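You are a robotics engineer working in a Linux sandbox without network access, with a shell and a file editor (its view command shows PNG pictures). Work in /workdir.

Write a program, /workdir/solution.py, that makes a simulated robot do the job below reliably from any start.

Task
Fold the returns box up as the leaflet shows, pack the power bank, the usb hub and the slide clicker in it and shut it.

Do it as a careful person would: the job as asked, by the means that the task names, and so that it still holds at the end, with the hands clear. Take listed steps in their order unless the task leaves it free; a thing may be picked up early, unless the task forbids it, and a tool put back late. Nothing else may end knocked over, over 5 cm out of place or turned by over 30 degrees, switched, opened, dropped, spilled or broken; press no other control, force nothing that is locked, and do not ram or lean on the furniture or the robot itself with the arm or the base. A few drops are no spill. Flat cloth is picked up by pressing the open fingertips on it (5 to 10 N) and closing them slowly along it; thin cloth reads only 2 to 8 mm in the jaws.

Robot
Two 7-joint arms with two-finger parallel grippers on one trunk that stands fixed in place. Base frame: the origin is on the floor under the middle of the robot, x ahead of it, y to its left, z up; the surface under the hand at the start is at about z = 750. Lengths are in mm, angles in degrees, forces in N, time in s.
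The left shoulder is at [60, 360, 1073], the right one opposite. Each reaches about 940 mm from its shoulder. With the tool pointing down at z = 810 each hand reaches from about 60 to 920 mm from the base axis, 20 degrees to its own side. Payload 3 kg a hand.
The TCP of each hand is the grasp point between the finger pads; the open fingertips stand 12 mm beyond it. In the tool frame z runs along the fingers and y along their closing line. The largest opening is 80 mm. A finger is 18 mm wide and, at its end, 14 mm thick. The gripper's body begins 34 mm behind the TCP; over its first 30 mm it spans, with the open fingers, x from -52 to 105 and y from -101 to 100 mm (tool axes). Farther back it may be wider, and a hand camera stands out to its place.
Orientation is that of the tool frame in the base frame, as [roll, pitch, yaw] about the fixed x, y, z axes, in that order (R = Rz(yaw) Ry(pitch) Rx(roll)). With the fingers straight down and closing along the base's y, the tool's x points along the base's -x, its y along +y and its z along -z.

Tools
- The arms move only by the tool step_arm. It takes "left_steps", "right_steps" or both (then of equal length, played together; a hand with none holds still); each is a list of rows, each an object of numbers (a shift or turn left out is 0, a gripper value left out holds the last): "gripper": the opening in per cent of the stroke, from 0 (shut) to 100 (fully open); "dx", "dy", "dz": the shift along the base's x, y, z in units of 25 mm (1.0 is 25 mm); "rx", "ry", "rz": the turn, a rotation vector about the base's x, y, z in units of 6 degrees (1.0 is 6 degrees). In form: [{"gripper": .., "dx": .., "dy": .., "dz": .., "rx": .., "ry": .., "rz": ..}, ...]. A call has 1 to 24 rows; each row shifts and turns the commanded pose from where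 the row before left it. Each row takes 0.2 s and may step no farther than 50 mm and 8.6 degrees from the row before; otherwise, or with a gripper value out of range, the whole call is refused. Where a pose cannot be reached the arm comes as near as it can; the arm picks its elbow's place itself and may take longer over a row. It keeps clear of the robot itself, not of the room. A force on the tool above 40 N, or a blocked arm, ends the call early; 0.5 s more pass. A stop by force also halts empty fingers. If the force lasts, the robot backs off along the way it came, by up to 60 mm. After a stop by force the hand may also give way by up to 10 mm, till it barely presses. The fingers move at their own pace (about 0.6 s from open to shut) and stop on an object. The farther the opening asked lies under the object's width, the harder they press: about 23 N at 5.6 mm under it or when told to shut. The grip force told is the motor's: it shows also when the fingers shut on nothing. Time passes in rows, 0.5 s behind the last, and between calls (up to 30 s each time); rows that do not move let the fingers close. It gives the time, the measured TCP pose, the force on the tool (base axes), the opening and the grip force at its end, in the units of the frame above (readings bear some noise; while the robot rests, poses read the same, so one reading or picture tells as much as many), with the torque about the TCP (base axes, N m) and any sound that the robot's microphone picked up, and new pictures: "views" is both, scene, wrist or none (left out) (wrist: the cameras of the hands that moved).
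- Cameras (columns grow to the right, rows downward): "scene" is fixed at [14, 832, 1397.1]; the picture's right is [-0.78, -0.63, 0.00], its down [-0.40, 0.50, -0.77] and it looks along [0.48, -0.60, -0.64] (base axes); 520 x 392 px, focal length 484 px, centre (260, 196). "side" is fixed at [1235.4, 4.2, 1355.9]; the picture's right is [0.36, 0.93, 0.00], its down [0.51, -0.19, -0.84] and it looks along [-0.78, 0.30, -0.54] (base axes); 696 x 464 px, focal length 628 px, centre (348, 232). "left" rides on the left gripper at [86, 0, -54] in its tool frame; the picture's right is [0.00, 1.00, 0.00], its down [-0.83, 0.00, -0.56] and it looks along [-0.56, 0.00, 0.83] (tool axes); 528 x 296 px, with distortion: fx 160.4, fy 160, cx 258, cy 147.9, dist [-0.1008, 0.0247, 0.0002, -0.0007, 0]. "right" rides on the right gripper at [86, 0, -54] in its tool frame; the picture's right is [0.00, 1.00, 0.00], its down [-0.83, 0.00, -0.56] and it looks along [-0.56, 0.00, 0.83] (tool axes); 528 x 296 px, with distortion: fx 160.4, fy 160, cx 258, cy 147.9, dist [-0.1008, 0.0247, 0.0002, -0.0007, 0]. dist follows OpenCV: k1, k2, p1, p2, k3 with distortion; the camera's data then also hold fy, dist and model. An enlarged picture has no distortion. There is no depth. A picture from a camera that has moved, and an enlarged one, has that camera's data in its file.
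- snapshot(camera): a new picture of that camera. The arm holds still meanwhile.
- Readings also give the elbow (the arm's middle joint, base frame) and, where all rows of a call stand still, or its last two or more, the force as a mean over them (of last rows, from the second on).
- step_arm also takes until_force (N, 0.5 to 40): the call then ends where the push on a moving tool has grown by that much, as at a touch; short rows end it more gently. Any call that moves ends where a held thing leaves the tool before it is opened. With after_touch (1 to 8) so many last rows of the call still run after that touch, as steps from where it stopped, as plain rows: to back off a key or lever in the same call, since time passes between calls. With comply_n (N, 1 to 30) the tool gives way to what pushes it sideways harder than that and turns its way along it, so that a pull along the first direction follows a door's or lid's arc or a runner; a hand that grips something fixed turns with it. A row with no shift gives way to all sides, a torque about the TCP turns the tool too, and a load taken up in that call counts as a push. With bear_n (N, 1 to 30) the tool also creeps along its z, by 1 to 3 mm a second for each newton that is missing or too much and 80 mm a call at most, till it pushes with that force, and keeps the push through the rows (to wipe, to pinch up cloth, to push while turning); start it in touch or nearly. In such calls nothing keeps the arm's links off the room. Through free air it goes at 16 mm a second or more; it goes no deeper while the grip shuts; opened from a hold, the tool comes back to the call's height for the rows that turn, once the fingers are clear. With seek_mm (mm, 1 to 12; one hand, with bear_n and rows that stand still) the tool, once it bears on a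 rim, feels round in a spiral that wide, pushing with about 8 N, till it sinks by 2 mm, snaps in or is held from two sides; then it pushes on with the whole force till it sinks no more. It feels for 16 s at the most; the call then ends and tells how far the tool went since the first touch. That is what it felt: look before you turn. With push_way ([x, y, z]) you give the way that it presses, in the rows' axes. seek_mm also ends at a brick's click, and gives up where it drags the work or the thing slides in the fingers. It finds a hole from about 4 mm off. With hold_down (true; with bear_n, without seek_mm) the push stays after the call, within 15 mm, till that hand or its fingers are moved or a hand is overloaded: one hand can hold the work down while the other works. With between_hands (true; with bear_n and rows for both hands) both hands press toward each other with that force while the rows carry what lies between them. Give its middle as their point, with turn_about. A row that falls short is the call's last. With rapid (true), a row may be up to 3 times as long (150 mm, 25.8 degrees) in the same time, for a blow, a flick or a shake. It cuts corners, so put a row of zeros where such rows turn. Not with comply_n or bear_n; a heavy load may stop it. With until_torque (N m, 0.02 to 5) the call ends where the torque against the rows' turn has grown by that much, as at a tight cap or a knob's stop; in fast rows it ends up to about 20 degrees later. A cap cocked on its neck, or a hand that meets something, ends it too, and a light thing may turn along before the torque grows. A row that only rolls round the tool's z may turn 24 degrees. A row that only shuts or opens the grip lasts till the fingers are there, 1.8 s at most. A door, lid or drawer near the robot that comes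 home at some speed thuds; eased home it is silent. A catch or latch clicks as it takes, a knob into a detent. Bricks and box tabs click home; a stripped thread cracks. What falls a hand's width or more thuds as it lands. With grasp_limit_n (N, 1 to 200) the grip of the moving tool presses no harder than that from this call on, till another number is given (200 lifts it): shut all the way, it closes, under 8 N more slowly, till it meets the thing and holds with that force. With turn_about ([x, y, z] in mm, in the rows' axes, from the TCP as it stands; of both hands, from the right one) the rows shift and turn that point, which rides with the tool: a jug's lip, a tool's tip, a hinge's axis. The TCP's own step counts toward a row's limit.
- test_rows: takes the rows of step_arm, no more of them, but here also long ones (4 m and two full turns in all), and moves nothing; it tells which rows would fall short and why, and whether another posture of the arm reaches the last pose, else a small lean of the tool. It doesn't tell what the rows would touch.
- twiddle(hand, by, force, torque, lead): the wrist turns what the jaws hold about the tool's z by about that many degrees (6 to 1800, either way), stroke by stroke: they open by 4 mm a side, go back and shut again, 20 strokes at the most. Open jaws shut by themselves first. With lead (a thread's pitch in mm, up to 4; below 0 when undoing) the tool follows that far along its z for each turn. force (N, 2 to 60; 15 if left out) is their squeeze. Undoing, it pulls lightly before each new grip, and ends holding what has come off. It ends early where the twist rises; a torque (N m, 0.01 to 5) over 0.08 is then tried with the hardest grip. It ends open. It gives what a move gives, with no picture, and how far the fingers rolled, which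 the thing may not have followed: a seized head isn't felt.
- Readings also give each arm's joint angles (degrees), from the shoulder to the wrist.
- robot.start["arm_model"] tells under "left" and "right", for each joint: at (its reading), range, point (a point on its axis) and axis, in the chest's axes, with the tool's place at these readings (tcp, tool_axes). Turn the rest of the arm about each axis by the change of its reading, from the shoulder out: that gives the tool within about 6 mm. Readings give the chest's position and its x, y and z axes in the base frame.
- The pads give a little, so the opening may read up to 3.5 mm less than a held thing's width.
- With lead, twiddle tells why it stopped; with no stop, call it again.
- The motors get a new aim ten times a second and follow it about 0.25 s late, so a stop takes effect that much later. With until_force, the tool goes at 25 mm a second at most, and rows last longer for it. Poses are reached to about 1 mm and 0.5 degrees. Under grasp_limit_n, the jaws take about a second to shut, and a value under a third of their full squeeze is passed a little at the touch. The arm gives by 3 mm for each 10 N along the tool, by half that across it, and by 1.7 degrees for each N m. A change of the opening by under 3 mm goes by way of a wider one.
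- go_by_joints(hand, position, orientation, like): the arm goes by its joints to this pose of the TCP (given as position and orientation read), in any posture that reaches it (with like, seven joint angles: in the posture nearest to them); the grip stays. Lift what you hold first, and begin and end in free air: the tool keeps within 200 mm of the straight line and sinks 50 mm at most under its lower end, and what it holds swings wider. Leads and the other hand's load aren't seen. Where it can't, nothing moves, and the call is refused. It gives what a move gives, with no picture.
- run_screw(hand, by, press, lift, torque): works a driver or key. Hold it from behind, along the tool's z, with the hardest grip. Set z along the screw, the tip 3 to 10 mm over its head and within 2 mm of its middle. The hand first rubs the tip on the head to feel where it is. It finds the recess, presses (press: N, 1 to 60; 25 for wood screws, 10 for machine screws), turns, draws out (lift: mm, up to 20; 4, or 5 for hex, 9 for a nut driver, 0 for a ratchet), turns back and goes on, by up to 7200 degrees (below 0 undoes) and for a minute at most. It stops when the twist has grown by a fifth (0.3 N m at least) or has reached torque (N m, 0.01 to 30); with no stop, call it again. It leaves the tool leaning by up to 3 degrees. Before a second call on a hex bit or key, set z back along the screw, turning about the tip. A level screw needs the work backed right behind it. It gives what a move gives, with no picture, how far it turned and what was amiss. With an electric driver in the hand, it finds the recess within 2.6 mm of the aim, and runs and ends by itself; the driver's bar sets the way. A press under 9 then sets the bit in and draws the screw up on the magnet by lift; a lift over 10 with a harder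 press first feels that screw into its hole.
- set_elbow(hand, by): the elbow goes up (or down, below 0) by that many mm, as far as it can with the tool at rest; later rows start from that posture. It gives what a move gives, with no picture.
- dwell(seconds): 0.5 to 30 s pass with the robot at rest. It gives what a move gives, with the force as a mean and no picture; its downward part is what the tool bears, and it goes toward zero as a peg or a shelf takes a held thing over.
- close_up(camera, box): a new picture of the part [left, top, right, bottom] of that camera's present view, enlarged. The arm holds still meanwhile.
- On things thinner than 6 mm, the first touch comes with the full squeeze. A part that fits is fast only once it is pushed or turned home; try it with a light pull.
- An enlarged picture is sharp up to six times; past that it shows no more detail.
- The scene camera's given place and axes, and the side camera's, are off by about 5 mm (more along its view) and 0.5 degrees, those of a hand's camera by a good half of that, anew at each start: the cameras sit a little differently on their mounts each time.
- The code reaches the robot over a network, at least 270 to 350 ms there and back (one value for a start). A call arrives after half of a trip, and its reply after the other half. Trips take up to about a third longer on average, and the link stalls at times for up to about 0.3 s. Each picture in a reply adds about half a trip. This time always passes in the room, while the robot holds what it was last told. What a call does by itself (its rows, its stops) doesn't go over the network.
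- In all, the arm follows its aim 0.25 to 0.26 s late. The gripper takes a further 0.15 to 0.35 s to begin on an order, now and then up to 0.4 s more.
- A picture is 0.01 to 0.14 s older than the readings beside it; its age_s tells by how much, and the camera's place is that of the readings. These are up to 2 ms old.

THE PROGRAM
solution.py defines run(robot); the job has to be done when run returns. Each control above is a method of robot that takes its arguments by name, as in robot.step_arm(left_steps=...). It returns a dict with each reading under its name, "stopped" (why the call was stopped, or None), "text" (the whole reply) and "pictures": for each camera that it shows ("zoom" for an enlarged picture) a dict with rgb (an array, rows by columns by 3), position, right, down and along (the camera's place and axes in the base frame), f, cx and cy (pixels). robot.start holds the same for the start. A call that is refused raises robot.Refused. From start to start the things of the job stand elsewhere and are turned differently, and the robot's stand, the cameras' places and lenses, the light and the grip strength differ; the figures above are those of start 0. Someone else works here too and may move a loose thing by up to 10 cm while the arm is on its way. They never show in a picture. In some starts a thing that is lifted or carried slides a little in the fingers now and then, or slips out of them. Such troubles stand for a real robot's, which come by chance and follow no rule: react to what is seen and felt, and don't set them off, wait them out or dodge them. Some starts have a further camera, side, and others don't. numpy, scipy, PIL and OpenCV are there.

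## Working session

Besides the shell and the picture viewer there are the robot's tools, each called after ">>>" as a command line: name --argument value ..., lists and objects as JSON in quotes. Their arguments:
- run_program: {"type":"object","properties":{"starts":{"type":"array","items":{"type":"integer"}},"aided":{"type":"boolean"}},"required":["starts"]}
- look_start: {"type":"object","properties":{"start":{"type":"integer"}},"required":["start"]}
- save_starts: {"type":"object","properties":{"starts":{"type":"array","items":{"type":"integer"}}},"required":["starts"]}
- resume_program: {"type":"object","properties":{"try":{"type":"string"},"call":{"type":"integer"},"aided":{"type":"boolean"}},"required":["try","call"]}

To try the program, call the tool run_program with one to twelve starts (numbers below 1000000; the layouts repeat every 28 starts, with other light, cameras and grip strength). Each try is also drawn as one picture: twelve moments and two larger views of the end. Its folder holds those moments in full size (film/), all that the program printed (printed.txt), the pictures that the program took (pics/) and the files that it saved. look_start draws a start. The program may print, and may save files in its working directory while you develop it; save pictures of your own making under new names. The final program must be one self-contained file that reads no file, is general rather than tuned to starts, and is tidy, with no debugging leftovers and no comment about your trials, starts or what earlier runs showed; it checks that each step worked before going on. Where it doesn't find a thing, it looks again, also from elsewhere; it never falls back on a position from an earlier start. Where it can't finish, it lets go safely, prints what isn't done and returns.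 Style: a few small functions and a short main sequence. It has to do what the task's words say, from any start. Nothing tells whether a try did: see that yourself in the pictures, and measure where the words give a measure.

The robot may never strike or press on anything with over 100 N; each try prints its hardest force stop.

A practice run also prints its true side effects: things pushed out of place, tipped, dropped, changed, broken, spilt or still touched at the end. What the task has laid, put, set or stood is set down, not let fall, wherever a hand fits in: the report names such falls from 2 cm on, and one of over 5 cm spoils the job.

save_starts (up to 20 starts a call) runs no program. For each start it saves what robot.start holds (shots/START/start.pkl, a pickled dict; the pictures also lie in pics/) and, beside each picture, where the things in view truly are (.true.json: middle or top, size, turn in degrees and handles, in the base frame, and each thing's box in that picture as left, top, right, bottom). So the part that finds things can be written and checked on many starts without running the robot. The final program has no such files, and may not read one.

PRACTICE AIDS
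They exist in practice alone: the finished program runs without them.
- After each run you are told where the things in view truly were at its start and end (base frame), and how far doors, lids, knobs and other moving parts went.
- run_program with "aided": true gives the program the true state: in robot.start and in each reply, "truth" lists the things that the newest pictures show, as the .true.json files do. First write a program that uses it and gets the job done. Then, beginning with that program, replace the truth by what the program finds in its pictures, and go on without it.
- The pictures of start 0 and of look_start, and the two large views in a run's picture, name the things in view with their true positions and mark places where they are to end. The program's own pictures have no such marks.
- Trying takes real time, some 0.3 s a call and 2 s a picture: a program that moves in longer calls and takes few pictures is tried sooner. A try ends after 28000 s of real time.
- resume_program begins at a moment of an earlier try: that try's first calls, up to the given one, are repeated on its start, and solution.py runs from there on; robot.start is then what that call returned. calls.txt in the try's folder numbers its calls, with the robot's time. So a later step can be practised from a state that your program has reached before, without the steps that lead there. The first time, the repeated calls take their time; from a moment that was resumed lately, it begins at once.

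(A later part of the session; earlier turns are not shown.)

```bash
cd /workdir && cat src/a_core.py src/b_vision.py
```

```text
"""Folds the returns box, packs the three items in it and shuts it.

Places on the box are given as (u, v, z) from the middle of its base: u across it, v toward
its lid, z up from the table. While it is folded, its "near" side faces the robot.
"""
import math
from collections import namedtuple
from contextlib import suppress

import cv2
import numpy as np
from scipy.spatial.transform import Rotation

TABLE = 750.0
X, Y, Z = np.eye(3)
HANDS = ("left", "right")
HARD = 200


class Trouble(Exception):
    """A step did not go as planned."""


class Slip(Trouble):
    """The fingers lost what they pressed on."""


# ---------------------------------------------------------------- geometry

def vec(*values):
    return np.array(values, float)


def cos_sin(degrees):
    return vec(math.cos(math.radians(degrees)), math.sin(math.radians(degrees)))


def heading(way):
    return math.degrees(math.atan2(way[1], way[0]))


def turn(axis, degrees):
    return Rotation.from_rotvec(np.divide(axis, np.linalg.norm(axis)) * math.radians(degrees)).as_matrix()


def upright(yaw, lean=(0, 0)):
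    """Fingers down, the camera looking toward yaw, the wrist leaning by so many degrees toward x and y."""
    axes = turn(Z, yaw) @ np.diag([-1.0, 1.0, -1.0])
    amount = math.hypot(*lean)
    return turn([-lean[1], lean[0], 0], amount) @ axes if amount else axes


class Pose:
    """Place and axes of a hand's TCP, with the opening in mm (None keeps it)."""

    def __init__(self, point, axes, gap=None):
        self.point, self.axes, self.gap = np.asarray(point, float), axes, gap

    def shifted(self, by):
        return Pose(self.point + by, self.axes, self.gap)

    def opened(self, gap):
        return Pose(self.point, self.axes, gap)

    def swung(self, centre, axis, degrees):
        rotation = turn(axis, degrees)
        return Pose(centre + rotation @ (self.point - centre), rotation @ self.axes, self.gap)


class Frame:
    """A frame that lies on the table."""

    def __init__(self, x, y, yaw):
        self.origin, self.yaw, self.axes = vec(x, y, TABLE), yaw, turn(Z, yaw)

    def point(self, *local):
        return self.origin + self.axes @ vec(*local)

    def local(self, point):
        return (point - self.origin) @ self.axes

    def child(self, x, y, yaw=0):
        return Frame(*self.point(x, y, 0)[:2], self.yaw + yaw)

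    def toward(self, goal, share):
        x, y, _ = self.origin + share * (goal.origin - self.origin)
        return Frame(x, y, self.yaw + share * (goal.yaw - self.yaw))

    def tip(self, local, axes, gap=None, edge=0):
        """The pose that has the fingertips' middle (or their edge, along the tool's x) there."""
        return Pose(self.point(*(vec(*local) - axes @ vec(edge, 0, 12))), self.axes @ axes, gap)

    def touch(self, local, axes, gap, way):
        """The pose that has the fingertips' foremost edge or corner, in that way, there."""
        corners = np.array([[x, y, 12] for x in (-9, 9) for y in (-14 - gap / 2, 14 + gap / 2)]) @ axes.T
        foremost = corners[corners @ way > max(corners @ way) - 0.5].mean(0)
        return Pose(self.point(*(vec(*local) - foremost)), self.axes @ axes, gap)


# ---------------------------------------------------------------- arms

class Arms:
    """Moves the hands through poses and keeps the newest readings."""

    def __init__(self, robot):
        self.robot, self.reading = robot, robot.start
        self.aim, self.clicks = {}, 0
        self.sync(*HANDS)

    def call(self, control, **arguments):
        try:
            reply = getattr(self.robot, control)(**arguments)
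        except self.robot.Refused as refusal:
            self.sync(*HANDS)
            raise Trouble(str(refusal))
        if "left_position" in reply:
            self.reading = reply
        self.clicks += sum(line.count("click") for line in reply["text"].split("\n") if line.startswith("heard"))
        return reply

    def pose(self, hand):
        axes = Rotation.from_euler("xyz", self.reading[hand + "_orientation"], degrees=True)
        return Pose(self.reading[hand + "_position"], axes.as_matrix())

    def force(self, hand):
        return vec(*self.reading[hand + "_wrist_force"])

    def gap(self, hand):
        return self.reading[hand + "_opening"]

    def sync(self, *hands):
        self.aim.update({hand: self.pose(hand) for hand in hands})

    def wait(self, seconds):
        self.call("dwell", seconds=seconds)

    def rows(self, ways, mm, deg):
        """The rows that take each hand through its poses, the hands keeping step."""
        rows = {hand: [] for hand in ways}
        for k in range(max(map(len, ways.values()))):
            legs = {}
            for hand, way in ways.items():
                start, goal = self.aim[hand], way[min(k, len(way) - 1)]
                spin = Rotation.from_matrix(goal.axes @ start.axes.T).as_rotvec(degrees=True)
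                legs[hand] = (goal.point - start.point, spin, goal.gap)
                self.aim[hand] = goal
            count = max(1, *(math.ceil(max(np.linalg.norm(shift) / mm, np.linalg.norm(spin) / deg))
                             for shift, spin, _ in legs.values()))
            for hand, (shift, spin, gap) in legs.items():
                row = dict(zip(("dx", "dy", "dz", "rx", "ry", "rz"), (np.r_[shift / 25, spin / 6] / count).tolist()))
                if gap is not None:
                    row["gripper"] = float(np.clip(gap / 0.8, 0, 100))
                rows[hand] += [row] * count
        return rows

    def move(self, mm=40, deg=8, rest=0, until=None, grip=None, **ways):
        """Takes each named hand through its pose or poses; true if it ended at a touch of `until` newtons."""
        limits = {name: force for name, force in (("until_force", until), ("grasp_limit_n", grip)) if force}
        ways = {hand: way if isinstance(way, list) else [way] for hand, way in ways.items()}
        rows = {hand: steps + [{"dx": 0.0}] * rest for hand, steps in self.rows(ways, mm, deg).items()}
        for first in range(0, max(map(len, rows.values())), 24):
            steps = {hand + "_steps": steps[first:first + 24] for hand, steps in rows.items()}
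            reply = self.call("step_arm", **steps, **limits)
            short = [line for line in reply["text"].split("\n") if "out of reach" in line]
            if "as much as was asked" in (reply["stopped"] or ""):
                self.sync(*ways)
                return True
            if reply["stopped"] or short:
                self.sync(*HANDS)
                reason = reply["stopped"] or short[0]
                raise (Slip if "left the tool" in reason else Trouble)(reason)
        return False

    def follow(self, stages, **how):
        """Moves both hands through a list of pairs of poses."""
        self.move(**how, **{hand: [stage[hand] for stage in stages] for hand in HANDS})

    def travel(self, over=90, exact=True, **goals):
        """Up to this height over the table, across, and down to poses in free air."""
        ways = {}
        for hand, goal in goals.items():
            start, height = self.aim[hand], TABLE + over + 12
            up, across = (np.r_[end.point[:2], max(end.point[2], height)] for end in (start, goal))
            yaw = (wrist_yaw(hand, start.axes) + wrist_yaw(hand, goal.axes)) / 2
            ways[hand] = [Pose(up, start.axes), Pose((up + across) / 2, upright(yaw), goal.gap),
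                          Pose(across, goal.axes, goal.gap), goal]
        self.move(rest=1, **ways)
        if exact:
            self.correct(*goals)

    def correct(self, *hands):
        """Makes up for what the hands stand short of their poses."""
        goals = {hand: self.aim[hand] for hand in hands}
        self.sync(*hands)
        self.move(**goals)

    def bear(self, hand, force):
        """Lowers a hand that is in touch till it pushes down with about that force."""
        for _ in range(3):
            missing = force - self.force(hand)[2]
            if missing < 2:
                break
            self.move(mm=1.5, rest=2, **{hand: self.aim[hand].shifted(-Z * min(missing, 12) / 2.8)})

    def let_go(self, hand, gap=40):
        self.move(rest=3, grip=HARD, **{hand: self.aim[hand].opened(gap)})
        self.move(mm=15, **{hand: self.aim[hand].shifted(45 * Z)})

    def unwind(self):
        """Brings both arms, with the hands where they are, into the elbow-up posture from which they reach best."""
        for hand in HANDS:
            pose = {name: self.reading[f"{hand}_{name}"] for name in ("position", "orientation")}
            wrist = self.reading[hand + "_joint angles"][5:]
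            with suppress(Trouble):
                self.call("go_by_joints", hand=hand, like=[0, -25, 0, 130, 0, *wrist], **pose)
        self.sync(*HANDS)

    def back_off(self):
        """After trouble: eases both grips and draws the hands back and up."""
        for hand in HANDS:
            try:
                gap = self.gap(hand) + (16 if self.gap(hand) < 12 else 40)
                self.move(rest=3, grip=HARD, **{hand: self.aim[hand].opened(gap)})
                back = self.aim[hand].shifted(-25 * self.aim[hand].axes[:, 2])
                self.move(mm=6, **{hand: [back, back.shifted(35 * Z)]})
            except Trouble as trouble:
                print(f"The {hand} hand could not back off: {trouble}")


def attempt(step, arms, *arguments):
    """Takes a step, and backs off if it goes wrong; true if it ran to its end."""
    try:
        step(arms, *arguments)
        return True
    except Trouble as trouble:
        print(f"{step.__name__}: {trouble}")
        arms.back_off()
        return False


def wrist_yaw(hand, axes):
    """The yaw of these axes, within the range that this hand's wrist turns through."""
    lowest = -265 if hand == "left" else -95
    yaw = heading((axes[0, 0] - axes[1, 1], axes[1, 0] + axes[0, 1])) + 180
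    return (yaw - lowest) % 360 + lowest


# ---------------------------------------------------------------- the things

SIDE, WALL, EAR, WING, FLAP, HIGH = 101.6, 76.5, 73.2, 97.0, 270.6, 51.1

# A tint is the log of red over green and of green over blue, less the table's.
Item = namedtuple("Item", "name length width height chamfer tint")
ITEMS = (Item("power bank", 92, 44, 20, 3, vec(-0.36, -0.47)),
         Item("usb hub", 96, 34, 19, 2, vec(-0.027, -0.087)),
         Item("slide clicker", 100, 36, 20, 9, vec(0.8, 0.02)))


def cut_blank():
    """Each panel's parent, the way outward from its crease, and its flat outline, which starts on the crease."""
    def band(v0, v1, half0, half1):
        return [(-half0, v0), (half0, v0), (half1, v1), (-half1, v1)]

    panels = {"base": (None, Y, band(-WALL, WALL, SIDE, SIDE)),
              "front wall": ("base", -Y, band(-WALL, -127.6, 103, 103)),
              "wall top": ("front wall", -Y, band(-127.6, -134.4, 100, 100)),
              "inner wall": ("wall top", -Y, band(-134.4, -185, 99.5, 96)),
              "back wall": ("base", Y, band(WALL, 127.7, 103, 103)),
              "lid": ("back wall", Y, band(127.7, FLAP, 98, 98)),
              "flap": ("lid", Y, band(FLAP, 313, 92, 81))}
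    side = np.array([(SIDE, -73.5), (SIDE, 73.5), (153, 73.5), (153, -73.5)])
    wing = np.array([(WING, 134), (108, 137), (118, 143), (131, 158), (141, 181), (141, 247), (WING, 263)])
    ear = np.array([(105, EAR), (151, EAR), (151, 112), (141, 132), (105, 132)])
    for name, u in (("near", -1), ("far", 1)):
        panels[name + " side"] = ("base", u * X, side * (u, 1))
        panels[name + " wing"] = ("lid", u * X, wing * (u, 1))
        for end, v in (("front", -1), ("back", 1)):
            panels[f"{name} {end} ear"] = (name + " side", v * Y, ear * (u, v))
    return panels


PANELS = cut_blank()


def prism(outline, height):
    return np.array([(x, y, z) for z in (0, height) for x, y in outline])


def item_solid(item, place, floor=0):
    """The item's corners, drawn in a little for its rounded edges."""
    x, y, cut = item.length / 2 - 1.2, item.width / 2 - 1.2, item.chamfer
    outline = [(a * corner[0], b * corner[1]) for a in (-1, 1) for b in (-1, 1) for corner in ((x - cut, y), (x, y - cut))]
    return prism(outline, item.height - 1) @ place.axes.T + place.point(0, 0, floor)


class Box(Frame):
    """The box's place and, by each panel's name, the angle of its crease."""

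    def __init__(self, x, y, yaw, angles=None):
        super().__init__(x, y, yaw)
        self.angles = {**dict.fromkeys(PANELS, 0.0), **(angles or {})}

    def __getitem__(self, panel):
        return self.angles[panel]

    def changed(self, angles=None, place=None):
        place = place or self
        return Box(*place.origin[:2], place.yaw, {**self.angles, **(angles or {})})

    def height(self):
        return np.vstack(self.solids())[:, 2].max() - TABLE

    def holds(self, points):
        return (abs(self.local(points))[:, :2] < (SIDE + 4, WALL + 4)).all()

    def solids(self):
        """The corners of every panel, in the base frame."""
        placed, solids = {None: (self.axes, self.origin)}, []
        for name, (parent, outward, outline) in PANELS.items():
            axes, origin = placed[parent]
            fold, crease = turn((outward[1], -outward[0], 0), self[name]), vec(*outline[0], 1.5)
            placed[name] = axes @ fold, origin + axes @ (crease - fold @ crease)
            solids.append(prism(outline, 3) @ placed[name][0].T + placed[name][1])
        return solids


# ---------------------------------------------------------------- seeing

CAMERA = vec(86, 0, -54)
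CAMERA_AXES = np.array([[0, 1, 0], [-0.83, 0, -0.56], [-0.56, 0, 0.83]]).T
CELL = 4
GRID = np.stack([*np.meshgrid(np.arange(160, 1080, CELL), np.arange(-520, 760, CELL), indexing="ij"),
                 np.full((920 // CELL, 1280 // CELL), TABLE)], -1)


def looking(camera, target):
    """The hand's pose that has its camera at that place and the target in view beside the fingers."""
    way = np.subtract(target, camera)
    yaw, slant = heading(way), heading((-way[2], math.hypot(*way[:2]))) - 20
    axes = upright(yaw, -slant * cos_sin(yaw))
    return Pose(camera - axes @ CAMERA, axes, 80)


class Camera:
    """What is learnt of a hand's camera: the errors of its mount and lens, and the table's colour as it shows it."""

    def __init__(self):
        self.error, self.white = np.zeros(7), None


class View:
    """An undistorted picture from a hand's camera."""

    def __init__(self, camera, picture):
        self.camera, self.place = camera, vec(*picture["position"])
        self.axes = np.array([picture[name] for name in ("right", "down", "along")]).T
        self.focal, self.centre = picture["f"], vec(picture["cx"], picture["cy"]) - 0.5
        self.rgb = cv2.GaussianBlur(picture["rgb"].astype(np.float32), (0, 0), 0.5) + 3
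        down, right = (np.indices(self.rgb.shape[:2]) - self.centre[::-1, None, None]) / self.focal
        self.clear = ((down < 0.25) | (abs(right) < 0.32) & (down < 0.7)).astype(np.float32)
        if camera.white is None:
            colours = self.on_table(self.rgb)[(self.on_table(self.clear) > 0.9) & (abs(GRID[..., 0] - 620) < 140)]
            camera.white = np.median(colours[colours[:, 2] > np.percentile(colours[:, 2], 60)], 0)
        self.rgb *= camera.white[1] / camera.white
        table = (abs(self.tints()).max(-1) < 0.05) & (self.rgb[..., 1] > 0.6 * camera.white[1])
        if table.mean() > 0.1:
            self.rgb *= np.median(self.rgb[table][:, 1:2] / self.rgb[table], 0)
        floor = (self.rgb[..., 1] < 0.4 * camera.white[1]) & (self.rgb[..., 0] < 1.12 * self.rgb[..., 1])
        floor = cv2.dilate(cv2.erode(cv2.medianBlur(floor.astype(np.uint8), 3), np.ones((3, 3))), np.ones((11, 11)))
        self.weight = self.clear * (1 - 0.75 * floor).astype(np.float32)

    def project(self, points):
        shift, spin, zoom = np.split(self.camera.error, [3, 6])
        local = ((points - self.place) @ self.axes - shift) @ Rotation.from_rotvec(spin, degrees=True).as_matrix()
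        return self.focal * (1 + zoom) * local[..., :2] / np.maximum(local[..., 2:], 5) + self.centre

    def on_table(self, image, height=0):
        """The image as seen from straight above, on the grid."""
        return cv2.remap(image, self.project(GRID + height * Z).astype(np.float32), None, cv2.INTER_LINEAR)

    def tints(self):
        return np.log(self.rgb[..., :2] / self.rgb[..., 1:])

    def card(self):
        """How much each pixel looks like card, from 0 to 1."""
        red, green, blue = cv2.split(self.rgb)
        share = (red - green) / (0.125 * red + 2)
        olive = np.maximum(0, (green - blue) / (0.2 * green + 2) - 1.3 * share - 0.3)
        return np.clip(np.minimum(1.1 * share - 0.1 - olive, 8 - 2.5 * share), 0, 1)

    def like(self, item):
        """How much each pixel has the item's colour, from 0 to 1."""
        tint = self.tints() / (item.tint @ item.tint)
        along, across = tint @ item.tint, abs(tint @ (item.tint[::-1] * (1, -1)))
        share = np.minimum(1.5 * along - 0.25, 4.5 - 1.5 * along) - np.maximum(0, 1.5 * across - 0.4 - along / 3)
        share = np.clip(share, 0, 1) * (self.rgb.max(-1) > 0.2 * self.camera.white[1])
        return cv2.GaussianBlur(share.astype(np.float32), (0, 0), 0.8)

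    def outline(self, solids, fine):
        shapes = np.split(self.project(np.vstack(solids)), np.cumsum([len(solid) for solid in solids[:-1]]))
        return shadow(shapes, self.clear.shape, fine)


def shadow(shapes, size, fine=1):
    """How much of each pixel the shapes' hulls cover, drawn so many times finer."""
    canvas = np.zeros((size[0] * fine, size[1] * fine), np.uint8)
    for shape in shapes:
        corners = np.clip(((shape + 0.5) * fine - 0.5) * 16, -1e6, 1e6).round().astype(np.int32)
        cv2.fillConvexPoly(canvas, cv2.convexHull(corners), 255, shift=4)
    return cv2.resize(canvas, size[::-1], interpolation=cv2.INTER_AREA).astype(np.float32) / 255


def search(views, masks, solids, yaws, height=0, where=True):
    """The place on the table where the masks look most like these solids from above, and how well."""
    weights = [view.on_table(view.clear, height) / np.sum((GRID - view.place) ** 2, -1) ** 2 for view in views]
    seen = sum(view.on_table(mask, height) * weight for view, mask, weight in zip(views, masks, weights))
    seen = (seen / (sum(weights) + 1e-20)).astype(np.float32)
    half = int(np.abs(np.vstack(solids)[:, :2]).max() * 1.2 / CELL) + 6
    best = (-1, None)
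    for yaw in yaws:
        inside = shadow([(solid @ turn(Z, yaw).T)[:, 1::-1] / CELL + half for solid in solids], (2 * half + 1,) * 2, 2)
        ring = cv2.dilate(inside, np.ones((7, 7))) - inside
        score = cv2.filter2D(seen, -1, inside / inside.sum() - ring / ring.sum(), borderType=cv2.BORDER_CONSTANT) * where
        cell = np.unravel_index(score.argmax(), score.shape)
        if score[cell] > best[0]:
            best = (score[cell], Frame(*GRID[cell][:2], yaw))
    return best


def table_edge(views):
    """The x at which the dark floor gives way to the table."""
    light = sum(view.on_table(view.clear * (view.rgb[..., 1] > 0.5 * view.camera.white[1])) for view in views)
    light = (light / (sum(view.on_table(view.clear) for view in views) + 0.01))[:100, abs(GRID[0, :, 1]) < 360].mean(1)
    return GRID[3 + np.argmax(light[6:] + light[4:-2] - light[2:-4] - light[:-6]), 0, 0]


class Fit:
    """Compares the masks with the outline of a model, whose solids depend on some values."""

    def __init__(self, views, masks, model):
        self.views, self.masks, self.model = views, masks, model

    def misfit(self, values, scale):
        solids, parts = self.model(values), []
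        for view, mask in zip(self.views, self.masks):
            part = (view.outline(solids, 3 if scale == 1 else 1) - mask) * view.weight
            part = cv2.resize(part, None, fx=1 / scale, fy=1 / scale, interpolation=cv2.INTER_AREA)
            parts.append(cv2.GaussianBlur(part, (0, 0), 1).ravel() * (0.4 * scale))
        return np.concatenate(parts)

    def cost(self, values):
        return np.sum(self.misfit(values, 2) ** 2)

    def refine(self, values, spreads, steps, scales):
        """Gauss-Newton from coarse to fine; each value is held near its start by its spread."""
        start, values, free = values, values.copy(), np.flatnonzero(spreads)
        weights = np.diag(1 / spreads[free] ** 2)
        for scale in scales:
            nudges = np.diag(steps * math.sqrt(scale))[free]
            slopes = np.array([(self.misfit(values + nudge, scale) - self.misfit(values - nudge, scale)) / (2 * nudge.sum())
                               for nudge in nudges])
            for _ in range(4):
                pull = slopes @ self.misfit(values, scale) + weights @ (values - start)[free]
                values[free] -= np.linalg.solve(slopes @ slopes.T + weights, pull)
        return values

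    def match(self, values, rim):
        """From 0 to 1: how much more the masks are set inside the outline than outside, within that share of its size."""
        shares = np.zeros((2, 2))
        for view, mask in zip(self.views, self.masks):
            inside = view.outline(self.model(values), 1)
            band = np.ones((2 * int(rim * math.sqrt(inside.sum())) + 5,) * 2)
            sides = inside - cv2.erode(inside, band), cv2.dilate(inside, band) - inside
            shares += [((side * view.clear * mask).sum(), (side * view.clear).sum()) for side in sides]
        within, without = shares[:, 0] / (shares[:, 1] + 50)
        return within - without


def fit_box(views, box, angles):
    """The box near this one that the views show, and how well; some creases may have moved, to about these angles."""
    def model(values):
        return box.changed(dict(zip(angles, values[3:])), Frame(*values[:3]))

    fit = Fit(views, [view.card() for view in views], lambda values: model(values).solids())
    values, count = np.r_[box.origin[:2], box.yaw, list(angles.values())], len(angles)
    undone = np.r_[0, 0, 0, [box[name] - angle for name, angle in angles.items()]]
    steps = np.r_[0.7, 0.7, 0.25, [1.5] * count]
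    values = fit.refine(values, np.r_[60, 60, 20, [0] * count], steps, (24, 16, 8, 4))
    values = min((values + share * undone for share in np.arange(0, 1.1, 0.125)), key=fit.cost)
    for crease in np.eye(3 + count)[3:]:
        values = values + crease * min(range(-100, 30, 10), key=lambda by: fit.cost(values + by * crease) + abs(by) / 3)
    values = fit.refine(values, np.r_[60, 60, 20, [8] * count], steps, (4, 2, 1, 1))
    return model(values), fit.match(values, 0.04)


def fit_item(views, item, place, floor=0):
    fit = Fit(views, [view.like(item) for view in views], lambda values: [item_solid(item, Frame(*values), floor)])
    values = fit.refine(np.r_[place.origin[:2], place.yaw], vec(30, 30, 30), vec(0.5, 0.5, 1), (8, 4, 2, 1))
    return Frame(*values), fit.match(values, 0.14)


def calibrate(views, box, cameras):
    """Finds the two cameras' errors from views of the flat blank."""
    def model(values):
        for camera, error in zip(cameras, values[3:].reshape(2, 7)):
            camera.error = error
        return Box(*values[:3]).solids()

    spreads = np.r_[20, 20, 10, [3, 3, 4, 0.4, 0.4, 0.4, 0.01] * 2]
    steps = np.r_[0.7, 0.7, 0.25, [0.7, 0.7, 1.5, 0.1, 0.1, 0.2, 0.002] * 2]
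    fit = Fit(views, [view.card() for view in views], model)
    model(fit.refine(np.r_[box.origin[:2], box.yaw, np.zeros(14)], spreads, steps, (6, 2, 1)))


class Eyes:
    """Looks with the hands' cameras, and knows the table's near edge and where the things were last seen."""

    def __init__(self, arms):
        self.arms, self.cameras = arms, {hand: Camera() for hand in HANDS}
        self.edge, self.box, self.places = None, Box(0, 0, 0), {}

    def shoot(self, hand, points=None):
        """An enlarged picture of these points, or of all that the hand's camera sees."""
        frame = vec(10, 0, 518, 285)
        if points is not None:
            pose = self.arms.pose(hand)
            local = ((points - pose.point) @ pose.axes - CAMERA) @ CAMERA_AXES
            pixels = 160 * local[:, :2] / local[:, 2:] + (258, 148)
            frame = np.clip(np.r_[pixels.min(0) - 12, pixels.max(0) + 12], (0, 0, 60, 40), (468, 256, 528, 296))
        reply = self.arms.call("close_up", camera=hand, box=frame.round().astype(int).tolist())
        return View(self.cameras[hand], reply["pictures"]["zoom"])

    def surveys(self):
        """Wide views of the table, and again from elsewhere for as long as they are asked for."""
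        for x in (530, 620, 450):
            self.arms.travel(self.box.height() + 40, exact=False, left=looking(vec(x, 540, 1170), vec(x, 300, TABLE)),
                             right=looking(vec(x, -430, 1110), vec(x, -230, TABLE)))
            views = [self.shoot(hand) for hand in HANDS]
            self.arms.travel(exact=False, right=looking(vec(x, -200, 1110), vec(x, 0, TABLE)))
            yield views + [self.shoot("right")]

    def spot(self, views, item, where=None):
        """Notes where the views show the item, on the table or in that part of the grid; true if they do."""
        if where is None:
            where = (GRID[..., 0] > self.edge - 20) & (GRID[..., 1] < 400)
        score, place = search(views, [view.like(item) for view in views], [item_solid(item, Frame(0, 0, 0))],
                              range(-30, 150, 10), 15, where)
        if score > 0.45:
            self.places[item.name] = place
        return score > 0.45

    def spot_box(self, views, angles, yaw):
        """Notes where the views show the box, turned by about that much; true if they do."""
        shape = self.box.changed(angles, Frame(0, 0, 0))
        masks = [view.card() for view in views]
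        _, place = search(views, masks, shape.solids(), yaw + np.arange(-88, 89, 8), shape.height() / 3)
        box, match = fit_box(views, self.box.changed(place=place), angles)
        if match > 0.5:
            self.box = self.box.changed(place=box)
        return match > 0.5

    def find_all(self):
        for views in self.surveys():
            self.edge = table_edge(views)
            if all([self.spot_box(views, {}, 0)] + [self.spot(views, item) for item in ITEMS]):
                return
        raise Trouble("the blank or an item is not to be seen")

    def floor(self, place):
        """How high above the table an item lies at that place: in the tray it lies on the card."""
        return 3 if self.box["wall top"] > 45 and self.box.holds(place.origin[None]) else 0

    def find(self, item):
        """Looks for the item in the tray and on the table, and notes where its neighbours lie now."""
        if self.box["wall top"] > 45 and item in self.packed():
            return
        loose = [other for other in ITEMS if other is item or not self.floor(self.places[other.name])]
        for views in self.surveys():
            if item in [other for other in loose if self.spot(views, other)]:
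                return
        raise Trouble(f"the {item.name} is not to be seen")

    def from_home(self, angles):
        """Both hands go to their places beside the box and take a picture of it."""
        corners = np.vstack(self.box.solids() + self.box.changed(angles).solids())
        middle = (corners.min(0) + corners.max(0)) / 2
        cameras = {"left": vec(440, 520, 1170), "right": vec(440, -340, 1170)}
        poses = {hand: looking(camera, middle + (camera - middle) * (0.12, 0.12, 0)) for hand, camera in cameras.items()}
        over = max(90, corners[:, 2].max() - TABLE + 40)
        try:
            self.arms.travel(over, exact=False, **poses)
        except Trouble:
            self.arms.back_off()
            for hand in HANDS:
                self.arms.travel(over, exact=False, **{hand: poses[hand]})
        self.arms.unwind()
        return [self.shoot(hand, corners) for hand in HANDS]

    def look(self, angles=None):
        """Measures the box anew, after a step that should have brought some creases to these angles."""
        angles = angles or {}
        for _ in range(3):
            box, match = fit_box(self.from_home(angles), self.box, angles)
            if match > 0.6:
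                far, self.box = np.linalg.norm(box.origin - self.box.origin) > 25, box
                if not far:
                    return
            elif not any(self.spot_box(views, angles, self.box.yaw) for views in self.surveys()):
                break
        raise Trouble("the box is not to be seen as it should be")

    def calibrate(self):
        views = []
        for hand in HANDS:
            for u in (-120, 120):
                self.arms.travel(exact=False, **{hand: looking(self.box.point(u, 60, 370), self.box.point(-u / 20, 60, 0))})
                views.append(self.shoot(hand, np.vstack(self.box.solids())))
            home = self.from_home({})
        calibrate(views + home, self.box, self.cameras.values())
        self.look()

    def packed(self):
        """The items that a look from above shows lying in the tray."""
        self.arms.travel(exact=False, right=looking(self.box.point(0, -70, 330), self.box.point(0, 0, 0)))
        views = [self.shoot("right", self.box.solids()[0])]
        tray = (abs(self.box.local(GRID))[..., :2] < (SIDE, WALL)).all(-1)
        return [item for item in ITEMS
                if self.spot(views, item, tray) and self.box.holds(item_solid(item, self.places[item.name]))]
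```

```bash
cd /workdir && cat src/c_steps.py
```

```text
# ---------------------------------------------------------------- ways to handle card

def press(arms, box, hand, u, v, axes, gap=80, force=18, level=3):
    """Holds the card down with the fingertips."""
    on = box.touch((u, v, level), axes, gap, -Z)
    arms.travel(**{hand: on.shifted(7 * Z)})
    arms.move(mm=1.5, rest=2, **{hand: on.shifted(-4 * Z)})
    arms.bear(hand, force)
    if arms.pose(hand).point[2] < on.point[2] - 5:
        raise Trouble("the fingertips missed the card")


def pinch(arms, hand, pose, gap=50, grip=HARD):
    """Straddles an upright panel from above and shuts on it."""
    arms.travel(80, **{hand: pose.opened(gap)})
    closing = [pose.opened(g) for g in (50, 38, 26, 16, 8, 0) if g < gap]
    arms.move(rest=2 if grip == HARD else 6, grip=grip, **{hand: closing})
    if not 1 < arms.gap(hand) < 15:
        raise Trouble("the panel is not in the fingers")


def sweep(crease, length, angle, lean, gap, yaw=180, deep=14, bite=0):
    """The pose whose fingers' sides hold a panel at that angle; the crease's x points outward."""
    along, under, finger = cos_sin(angle), cos_sin(angle - 90), cos_sin(90 - lean)
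    x, z = (length - bite) * along + 1.5 * under - deep * (finger if angle < 90 - lean else along)
    axes = upright(yaw, (lean, 0))
    return crease.tip((x, 0, z + 1.5), axes, gap, edge=-9 * np.sign(axes[0, 0]))


def fold(arms, hand, crease, length, start, top, gap, leans, yaw=180, overhangs=False, hold=25):
    """Takes a panel by its raised or overhanging edge, bends it to `top` and holds it there to set the crease."""
    def at(angle, bite=0):
        lean = np.interp(angle, [100, 150], leans)
        room = length * cos_sin(angle)[1] - 2.5 - 18 * cos_sin(lean)[1]
        return sweep(crease, length, angle, lean, gap, yaw, 14 if overhangs or angle > 45 else min(14, room), bite)

    if start < 40:
        arms.travel(62, **{hand: at(start, -10).shifted(6 * Z)})
        arms.move(mm=2, rest=1, **{hand: [at(start, -10), at(start, 2)]})
    else:
        start -= 15
        arms.travel(75, **{hand: at(start, -3)})
    angle = min(top + 4, 162)
    rise = [at(a, max(0, 1 - (a - start) / 15)) for a in np.arange(start + 3, angle - 2, 4)]
    arms.move(rest=2, **{hand: rise + [at(angle)]})
    for _ in range(3):
        step = at(top + 1).point - at(top).point
        short = (at(top).point - arms.pose(hand).point) @ step / (step @ step)
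        if short < 1.5:
            break
        angle += min(5, short)
        arms.move(mm=2, rest=2, **{hand: at(angle)})
    arms.wait(hold)
    arms.move(**{hand: [at(a) for a in np.arange(top - 5, top / 2 - 6, -6)]})


def slide_blank(arms, box, goal):
    """Slides the flat blank over the table under both hands' fingertips."""
    def at(share, height):
        place = box.toward(goal, share)
        return {"left": place.tip((40, 200, height), upright(-90), 0),
                "right": place.tip((-72, -160, height), upright(90), 0)}

    arms.travel(50, **at(0, 10))
    arms.move(mm=1.5, rest=2, **at(0, -1))
    arms.follow([at(share, -1) for share in (0.25, 0.5, 0.75, 1)], mm=1.8)
    arms.move(mm=5, **at(1, 20))


def slide_tray(arms, box, goal):
    """Takes the tray by its front wall and slides it to the goal."""
    def at(share):
        return box.toward(goal, share).tip((0, -73, 34), upright(180), 0)

    pinch(arms, "right", at(0), 40)
    count = int(abs(goal.yaw - box.yaw) + np.linalg.norm(goal.origin - box.origin) / 2) // 5 + 3
    arms.move(right=[at(share).shifted(Z) for share in np.linspace(0, 1, count)] + [at(1)])
    arms.let_go("right", 36)


# ---------------------------------------------------------------- folding the box up

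def raise_far_panels(arms, box):
    """Pins the far side and far wing and tilts the rest of the blank, which leaves both raised."""
    def at(angle, bite):
        return sweep(box.child(SIDE, 10, 180), 254.6, angle, 25, 70, bite=bite)

    press(arms, box, "left", 124, 150, upright(-180, (8, 0)), force=20)
    arms.travel(right=at(0, -10))
    arms.move(mm=2, rest=1, right=at(0, 1))
    arms.move(right=[at(a, 2) for a in [1, 2, 3, 4.5, *range(6, 45, 2)]])
    arms.wait(8)
    arms.move(right=[at(a, 2) for a in np.linspace(44, 21, 7)])
    arms.move(right=[at(a, 0) for a in np.linspace(19, 0, 8)] + [at(0, -10)],
              left=[arms.aim["left"].shifted(z * Z) for z in range(5, 50, 5)])


def fold_near_side(arms, box):
    press(arms, box, "left", 60, 45, upright(-90, (0, 25)), gap=40, force=21)
    fold(arms, "right", box.child(-SIDE, -10, 180), 51.4, box["near side"], 151, 70, (25, 10), overhangs=True)


def fold_far_side(arms, box):
    press(arms, box, "right", -55, -20, upright(0, (0, -15)), gap=40, force=20)
    fold(arms, "left", box.child(SIDE, 10), 51.4, box["far side"], 151, 70, (8, 10), yaw=0)


def fold_ear(arms, box, hand, side, end, start):
    """Pinches an ear of an upright side and swings it in."""
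    def at(angle):
        cos, sin = cos_sin(angle)
        return box.tip((side * (SIDE - 50 * sin), end * (EAR + 50 * cos), 29), upright(end * (side * angle - 90)), 0)

    pinch(arms, hand, at(start))
    arms.move(**{hand: [at(a) for a in np.linspace(start, 151, 25)[1:]]})
    arms.wait(20)
    arms.move(**{hand: [at(a) for a in np.linspace(151, 90, 9)[1:]]})
    arms.let_go(hand, 30)


def fold_ears(arms, box, hand, end):
    for side, name in ((1, "far"), (-1, "near")):
        angle = box[f"{name} {'front' if end < 0 else 'back'} ear"]
        if angle < 60:
            fold_ear(arms, box, hand, side, end, angle)


def fold_front_ears(arms, box):
    press(arms, box, "left", 0, 215, upright(-90), force=16)
    fold_ears(arms, box, "right", -1)


def fold_back_ears(arms, box):
    press(arms, box, "right", 0, -165, upright(90, (0, -15)), force=16)
    fold_ears(arms, box, "left", 1)


def raise_front(arms, box):
    """Tips the tray back by its far side to get behind the front strip's edge, and raises that."""
    wall = box.tip((SIDE, 42, 25), upright(-90, (0, 20)), 0)

    def tipped(angle):
        return wall.swung(box.point(0, WALL, 1.5), -box.axes[:, 0], angle)

    def at(angle, bite=0):
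        return sweep(box.child(25, -WALL, -90), 107.5, angle, 20, 80, deep=17, bite=bite)

    pinch(arms, "left", wall)
    arms.move(left=[tipped(a) for a in np.linspace(0, 9, 5)])
    arms.travel(right=at(14, -12))
    arms.move(mm=2, rest=1, right=at(14, 2.5))
    arms.move(left=[tipped(a) for a in np.linspace(9, 0, 7)], right=[at(a, 2.5) for a in np.linspace(14, 21, 7)])
    arms.move(rest=3, right=[at(a, max(0, 2.5 - (a - 21) / 15)) for a in np.linspace(24, 82, 17)])
    arms.move(right=[at(a) for a in np.linspace(80, 38, 7)] + [at(38, -20)])
    arms.let_go("left", 50)


def strip_way(angle):
    """The v and z of the way in which a panel of the front strip points, when turned up by this angle."""
    return cos_sin(180 - angle)


def jaws(box, inner, lean, gap):
    """The hand astride the front wall, leaning toward the lid, with its inner fingertip at that v and z."""
    return box.tip((0, *(inner - cos_sin(-lean) * gap / 2)), upright(0, (0, lean)), gap)


def behind(box, wall):
    """The inner finger's back against the end of the strip when the front wall stands at this angle."""
    inner = wall + box["wall top"] + box["inner wall"]
    end = HIGH * strip_way(wall) + 6.8 * strip_way(wall + box["wall top"]) + 49.6 * strip_way(inner)
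    v, z = end + 1.5 * strip_way(inner - 90) - 13.5 * strip_way(max(90, inner))
    return box.tip((0, v - WALL - 48, z), upright(0), 60)


def astride(box, wall, gap=80, clear=0):
    """The outer fingertip behind the top of the front wall when that stands at this angle."""
    top = vec(-WALL - clear, 1.5) + HIGH * strip_way(wall) + 1.5 * strip_way(wall - 90)
    return jaws(box, top - 13 * strip_way(max(66, wall)) + gap * cos_sin(32), -32, gap)


def rolling(box, angle, gap):
    """The inner fingertip on the inner wall when that points at this angle."""
    crease = vec(np.interp(angle, [150, 190], [-WALL - 12, -WALL]), 52.6) + 6.8 * strip_way(min(188, angle / 2 + 75))
    pad = crease + np.interp(angle, [195, 235], [35, 41]) * strip_way(angle) + 0.5 * strip_way(angle - 90)
    return jaws(box, pad, np.interp(angle, [216, 243], [0, 20]), gap)


def squeezing(box, gap):
    """The leaning hand with its outer finger on the upright front wall."""
    return jaws(box, vec(-86.8, 28.5) + gap * cos_sin(-20), 20, gap)


def roll_front(arms, box):
    """Pushes the front wall up from however it stands, rolls the inner wall over the ears and locks it."""
    start, bend = box["front wall"], box["wall top"] + box["inner wall"]
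    press(arms, box, "left", 0, 180, upright(-90, (0, 20)), force=20)
    if start > 80:
        arms.travel(right=squeezing(box, 36).opened(52))
    elif bend > 75:
        arms.travel(120, right=astride(box, start, clear=16))
        arms.move(mm=3, rest=3, right=[astride(box, a) for a in np.linspace(start, 90, 4)]
                  + [astride(box, 90, gap) for gap in range(75, 38, -6)])
        arms.move(mm=2, deg=2.5, rest=3, right=[rolling(box, a, 39) for a in (218, 225, 231, 237, 243)])
    else:
        arms.travel(120, right=behind(box, start - 8))
        arms.move(rest=1, right=[behind(box, a) for a in np.linspace(start, 86, 9)]
                  + [rolling(box, a, 60) for a in np.arange(90 + max(0, bend), 196, 7)])
        arms.move(mm=2, deg=2.5, rest=3,
                  right=[rolling(box, a, np.interp(a, [195, 229], [60, 39.5])) for a in range(201, 244, 7)])
    if arms.force("right")[2] < 10:
        arms.correct("right")
    pinch_tabs(arms, box)


def squeeze(arms, box, push):
    """Shuts the jaws on the rolled wall bit by bit, the hand following with that push; true if it came together."""
    arms.move(mm=3, rest=1, right=squeezing(box, arms.gap("right")).opened(None))
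    gap, give, inward = 100, 0, box.axes[:, 1]
    while 17.5 < arms.gap("right") < gap - 1.5:
        gap = arms.gap("right")
        give += (arms.force("right") @ inward - push) / 4
        goal = squeezing(box, max(gap - 7, 18)).shifted(give * inward)
        with suppress(Slip):
            arms.move(mm=1.5, rest=4, right=goal.opened(gap - 9 if gap > 25 else 0))
    return arms.gap("right") <= 17.5


def pinch_tabs(arms, box):
    """Squeezes the inner wall upright and, with a lighter grip, draws its tabs down into their slots."""
    for push in (0, 2, 4, 7, 10):
        with suppress(Slip):
            if squeeze(arms, box, push):
                arms.move(rest=4, right=arms.aim["right"].opened(0))
                arms.move(rest=3, grip=10, right=arms.aim["right"])
                arms.move(mm=1, rest=2, right=arms.aim["right"].shifted(-9 * Z))
        arms.move(rest=3, grip=HARD, right=arms.aim["right"].opened(arms.gap("right") + 4))
        if arms.clicks >= 2:
            break
    arms.move(rest=3, right=squeezing(box, 36).shifted(4 * Z))
    arms.let_go("right", 70)


def seat_tabs(arms, box):
    """Presses on the top of the front wall till its tabs click home."""
    arms.travel(right=box.tip((0, -72, 62), upright(90), 70))
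    arms.move(mm=1.5, rest=2, until=18, right=box.tip((0, -72, 44), upright(90)))
    arms.move(mm=10, right=arms.aim["right"].shifted(30 * Z))


def fold_far_wing(arms, box):
    """The wings are bent only just past upright: their spring is what holds the lid shut."""
    press(arms, box, "right", -38, 200, upright(0, (-20, 0)))
    fold(arms, "left", box.child(WING, 214), 44, box["far wing"], 100, 30, (8, 8), hold=10)


def fold_near_wing(arms, box):
    press(arms, box, "left", 56, 262, upright(-90, (0, 22)), gap=24, force=20)
    fold(arms, "right", box.child(-WING, 203, 180), 44, box["near wing"], 102, 20, (25, 25), overhangs=True, hold=10)


def raise_flap(arms, box):
    """Pins the flap and tilts the rest of the box, held lightly by its near side, which leaves the flap raised."""
    side = box.tip((-SIDE, -35, 28), upright(90, (0, -18)), 0)

    def at(angle):
        return side.swung(box.point(0, FLAP, 1.5), -box.axes[:, 0], angle).shifted(box.axes[:, 1] * angle / 30)

    press(arms, box, "left", 0, 289, upright(-90, (0, 25)))
    pinch(arms, "right", side, grip=9)
    arms.move(right=[at(a) for a in np.linspace(0, 46, 24)])
    arms.wait(8)
    arms.move(right=[at(a) for a in np.linspace(46, 12, 15)])
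    arms.move(right=[at(a) for a in np.linspace(11, 0, 10)],
              left=[arms.aim["left"].shifted(z * Z) for z in range(5, 55, 5)])
    arms.let_go("right", 50)


def fold_flap(arms, box):
    """The flap is bent nearly double, so that it stays turned in enough to pass the front wall."""
    press(arms, box, "right", 0, 160, upright(90, (0, -8)))
    fold(arms, "left", box.child(0, FLAP, 90), 42.4, box["flap"], 165, 70, (10, 20))


# ---------------------------------------------------------------- shutting it

def hold_tray(arms, box):
    press(arms, box, "right", 0, -75, upright(90, (0, -40)), force=16, level=54)


def raise_lid(arms, box):
    """Lifts the lid by its far wing, which leaves it standing clear of the table."""
    wing = box.tip((WING, 230, 19), upright(90, (0, 25)), 0)

    def at(angle):
        return wing.swung(box.point(0, WALL, 1.5), box.axes[:, 0], angle)

    hold_tray(arms, box)
    pinch(arms, "left", wing, 72)
    arms.move(left=[at(a) for a in np.linspace(0, 58, 20)])
    arms.wait(8)
    arms.move(left=[at(a) for a in np.linspace(58, 28, 8)])
    arms.let_go("left", 60)


def crease_lid(arms, box):
    """Swings back wall and lid up from behind and a little past upright, and lets them spring back."""
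    crease, start = box.child(0, WALL, 90), box["back wall"] + 0.75 * box["lid"]

    def at(angle, bite=0):
        if angle < 90:
            return sweep(crease, 195.6, angle, 22, 80, bite=bite)
        return sweep(crease, 144.5, angle, 22, 80).shifted(HIGH * Z)

    hold_tray(arms, box)
    arms.travel(170, left=at(start, -20))
    arms.move(mm=3, left=at(start, 1))
    arms.move(left=[at(a) for a in np.r_[np.linspace(start, 89, 20), np.linspace(92, 120, 8)]])
    arms.wait(20)
    arms.move(left=[at(a) for a in np.r_[np.linspace(116, 92, 6), np.linspace(86, 50, 9)]] + [at(50, -20)])
    arms.move(mm=10, right=arms.aim["right"].shifted(30 * Z), left=arms.aim["left"].shifted(70 * Z))


def tuck_lid(arms, box):
    """Pushes both wings in and carries the lid down between the fingertips."""
    def at(wall, lid, share=1, clear=0):
        poses = {}
        for hand, side, name in zip(HANDS, (-1, 1), ("near wing", "far wing")):
            angle = box[name] + share * (97 - box[name])
            out, depth = 23 * cos_sin(angle) + 1.5 * cos_sin(angle - 90)
            v, z = (WALL, 1.5) + HIGH * cos_sin(wall) + 116 * cos_sin(wall + lid) + depth * cos_sin(wall + lid + 90)
            axes = turn(Z, 15 * side) @ upright(90, (45 * side, 0))
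            poses[hand] = box.touch((side * (WING + out + clear), v, z), axes, 0, -side * X)
        return poses

    start = box["back wall"], box["lid"]
    way = np.array([start, (start[0] + 14, start[1] + 4), (76, 27), (84, 35), (85, 48), (83, 66), (81, 84)])
    arms.travel(230, **at(*start, 0, 30))
    arms.follow([at(*start, 0, 2)], mm=7)
    arms.follow([at(*start, share) for share in np.linspace(0, 1, 10)], rest=2)
    arms.follow([at(*(a + share * (b - a))) for a, b in zip(way, way[1:]) for share in np.linspace(0, 1, 7)[1:]], rest=1)
    arms.follow([at(*way[-1], 1, 30)], mm=4)


def guide_flap(arms, box):
    """One fingertip holds the lid while the other pushes the flap off the front wall and starts it down inside."""
    inward = box.axes @ vec(0, *cos_sin(9))
    arms.travel(110, right=box.tip((0, -37, 81), upright(180, (0, -9)), 80))
    arms.move(mm=1.5, until=4, right=arms.aim["right"].shifted(-18 * Z))
    arms.bear("right", 10)
    for gap in (75, 70, 65, 61):
        with suppress(Slip):
            arms.move(mm=1.5, rest=1, right=arms.aim["right"].shifted(2.3 * inward).opened(gap))
    with suppress(Slip):
        arms.move(mm=1, rest=1, until=10, right=arms.aim["right"].shifted(-6 * Z))
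    arms.let_go("right", 72)


def push_lid(arms, box):
    """Pushes the lid down; false if its flap comes to stand on the front wall."""
    arms.travel(130, right=box.tip((0, -52, 100), upright(90), 80))
    arms.move(mm=2.5, rest=2, until=12, right=box.tip((0, -52, 53.5), upright(90)))
    return arms.pose("right").point[2] < TABLE + 92


def press_lid(arms, box):
    """Brings the lid level with the walls and holds it there to set the creases."""
    if not push_lid(arms, box):
        guide_flap(arms, box)
        push_lid(arms, box)
    arms.wait(10)
    arms.move(mm=4, right=arms.aim["right"].shifted(30 * Z))
```

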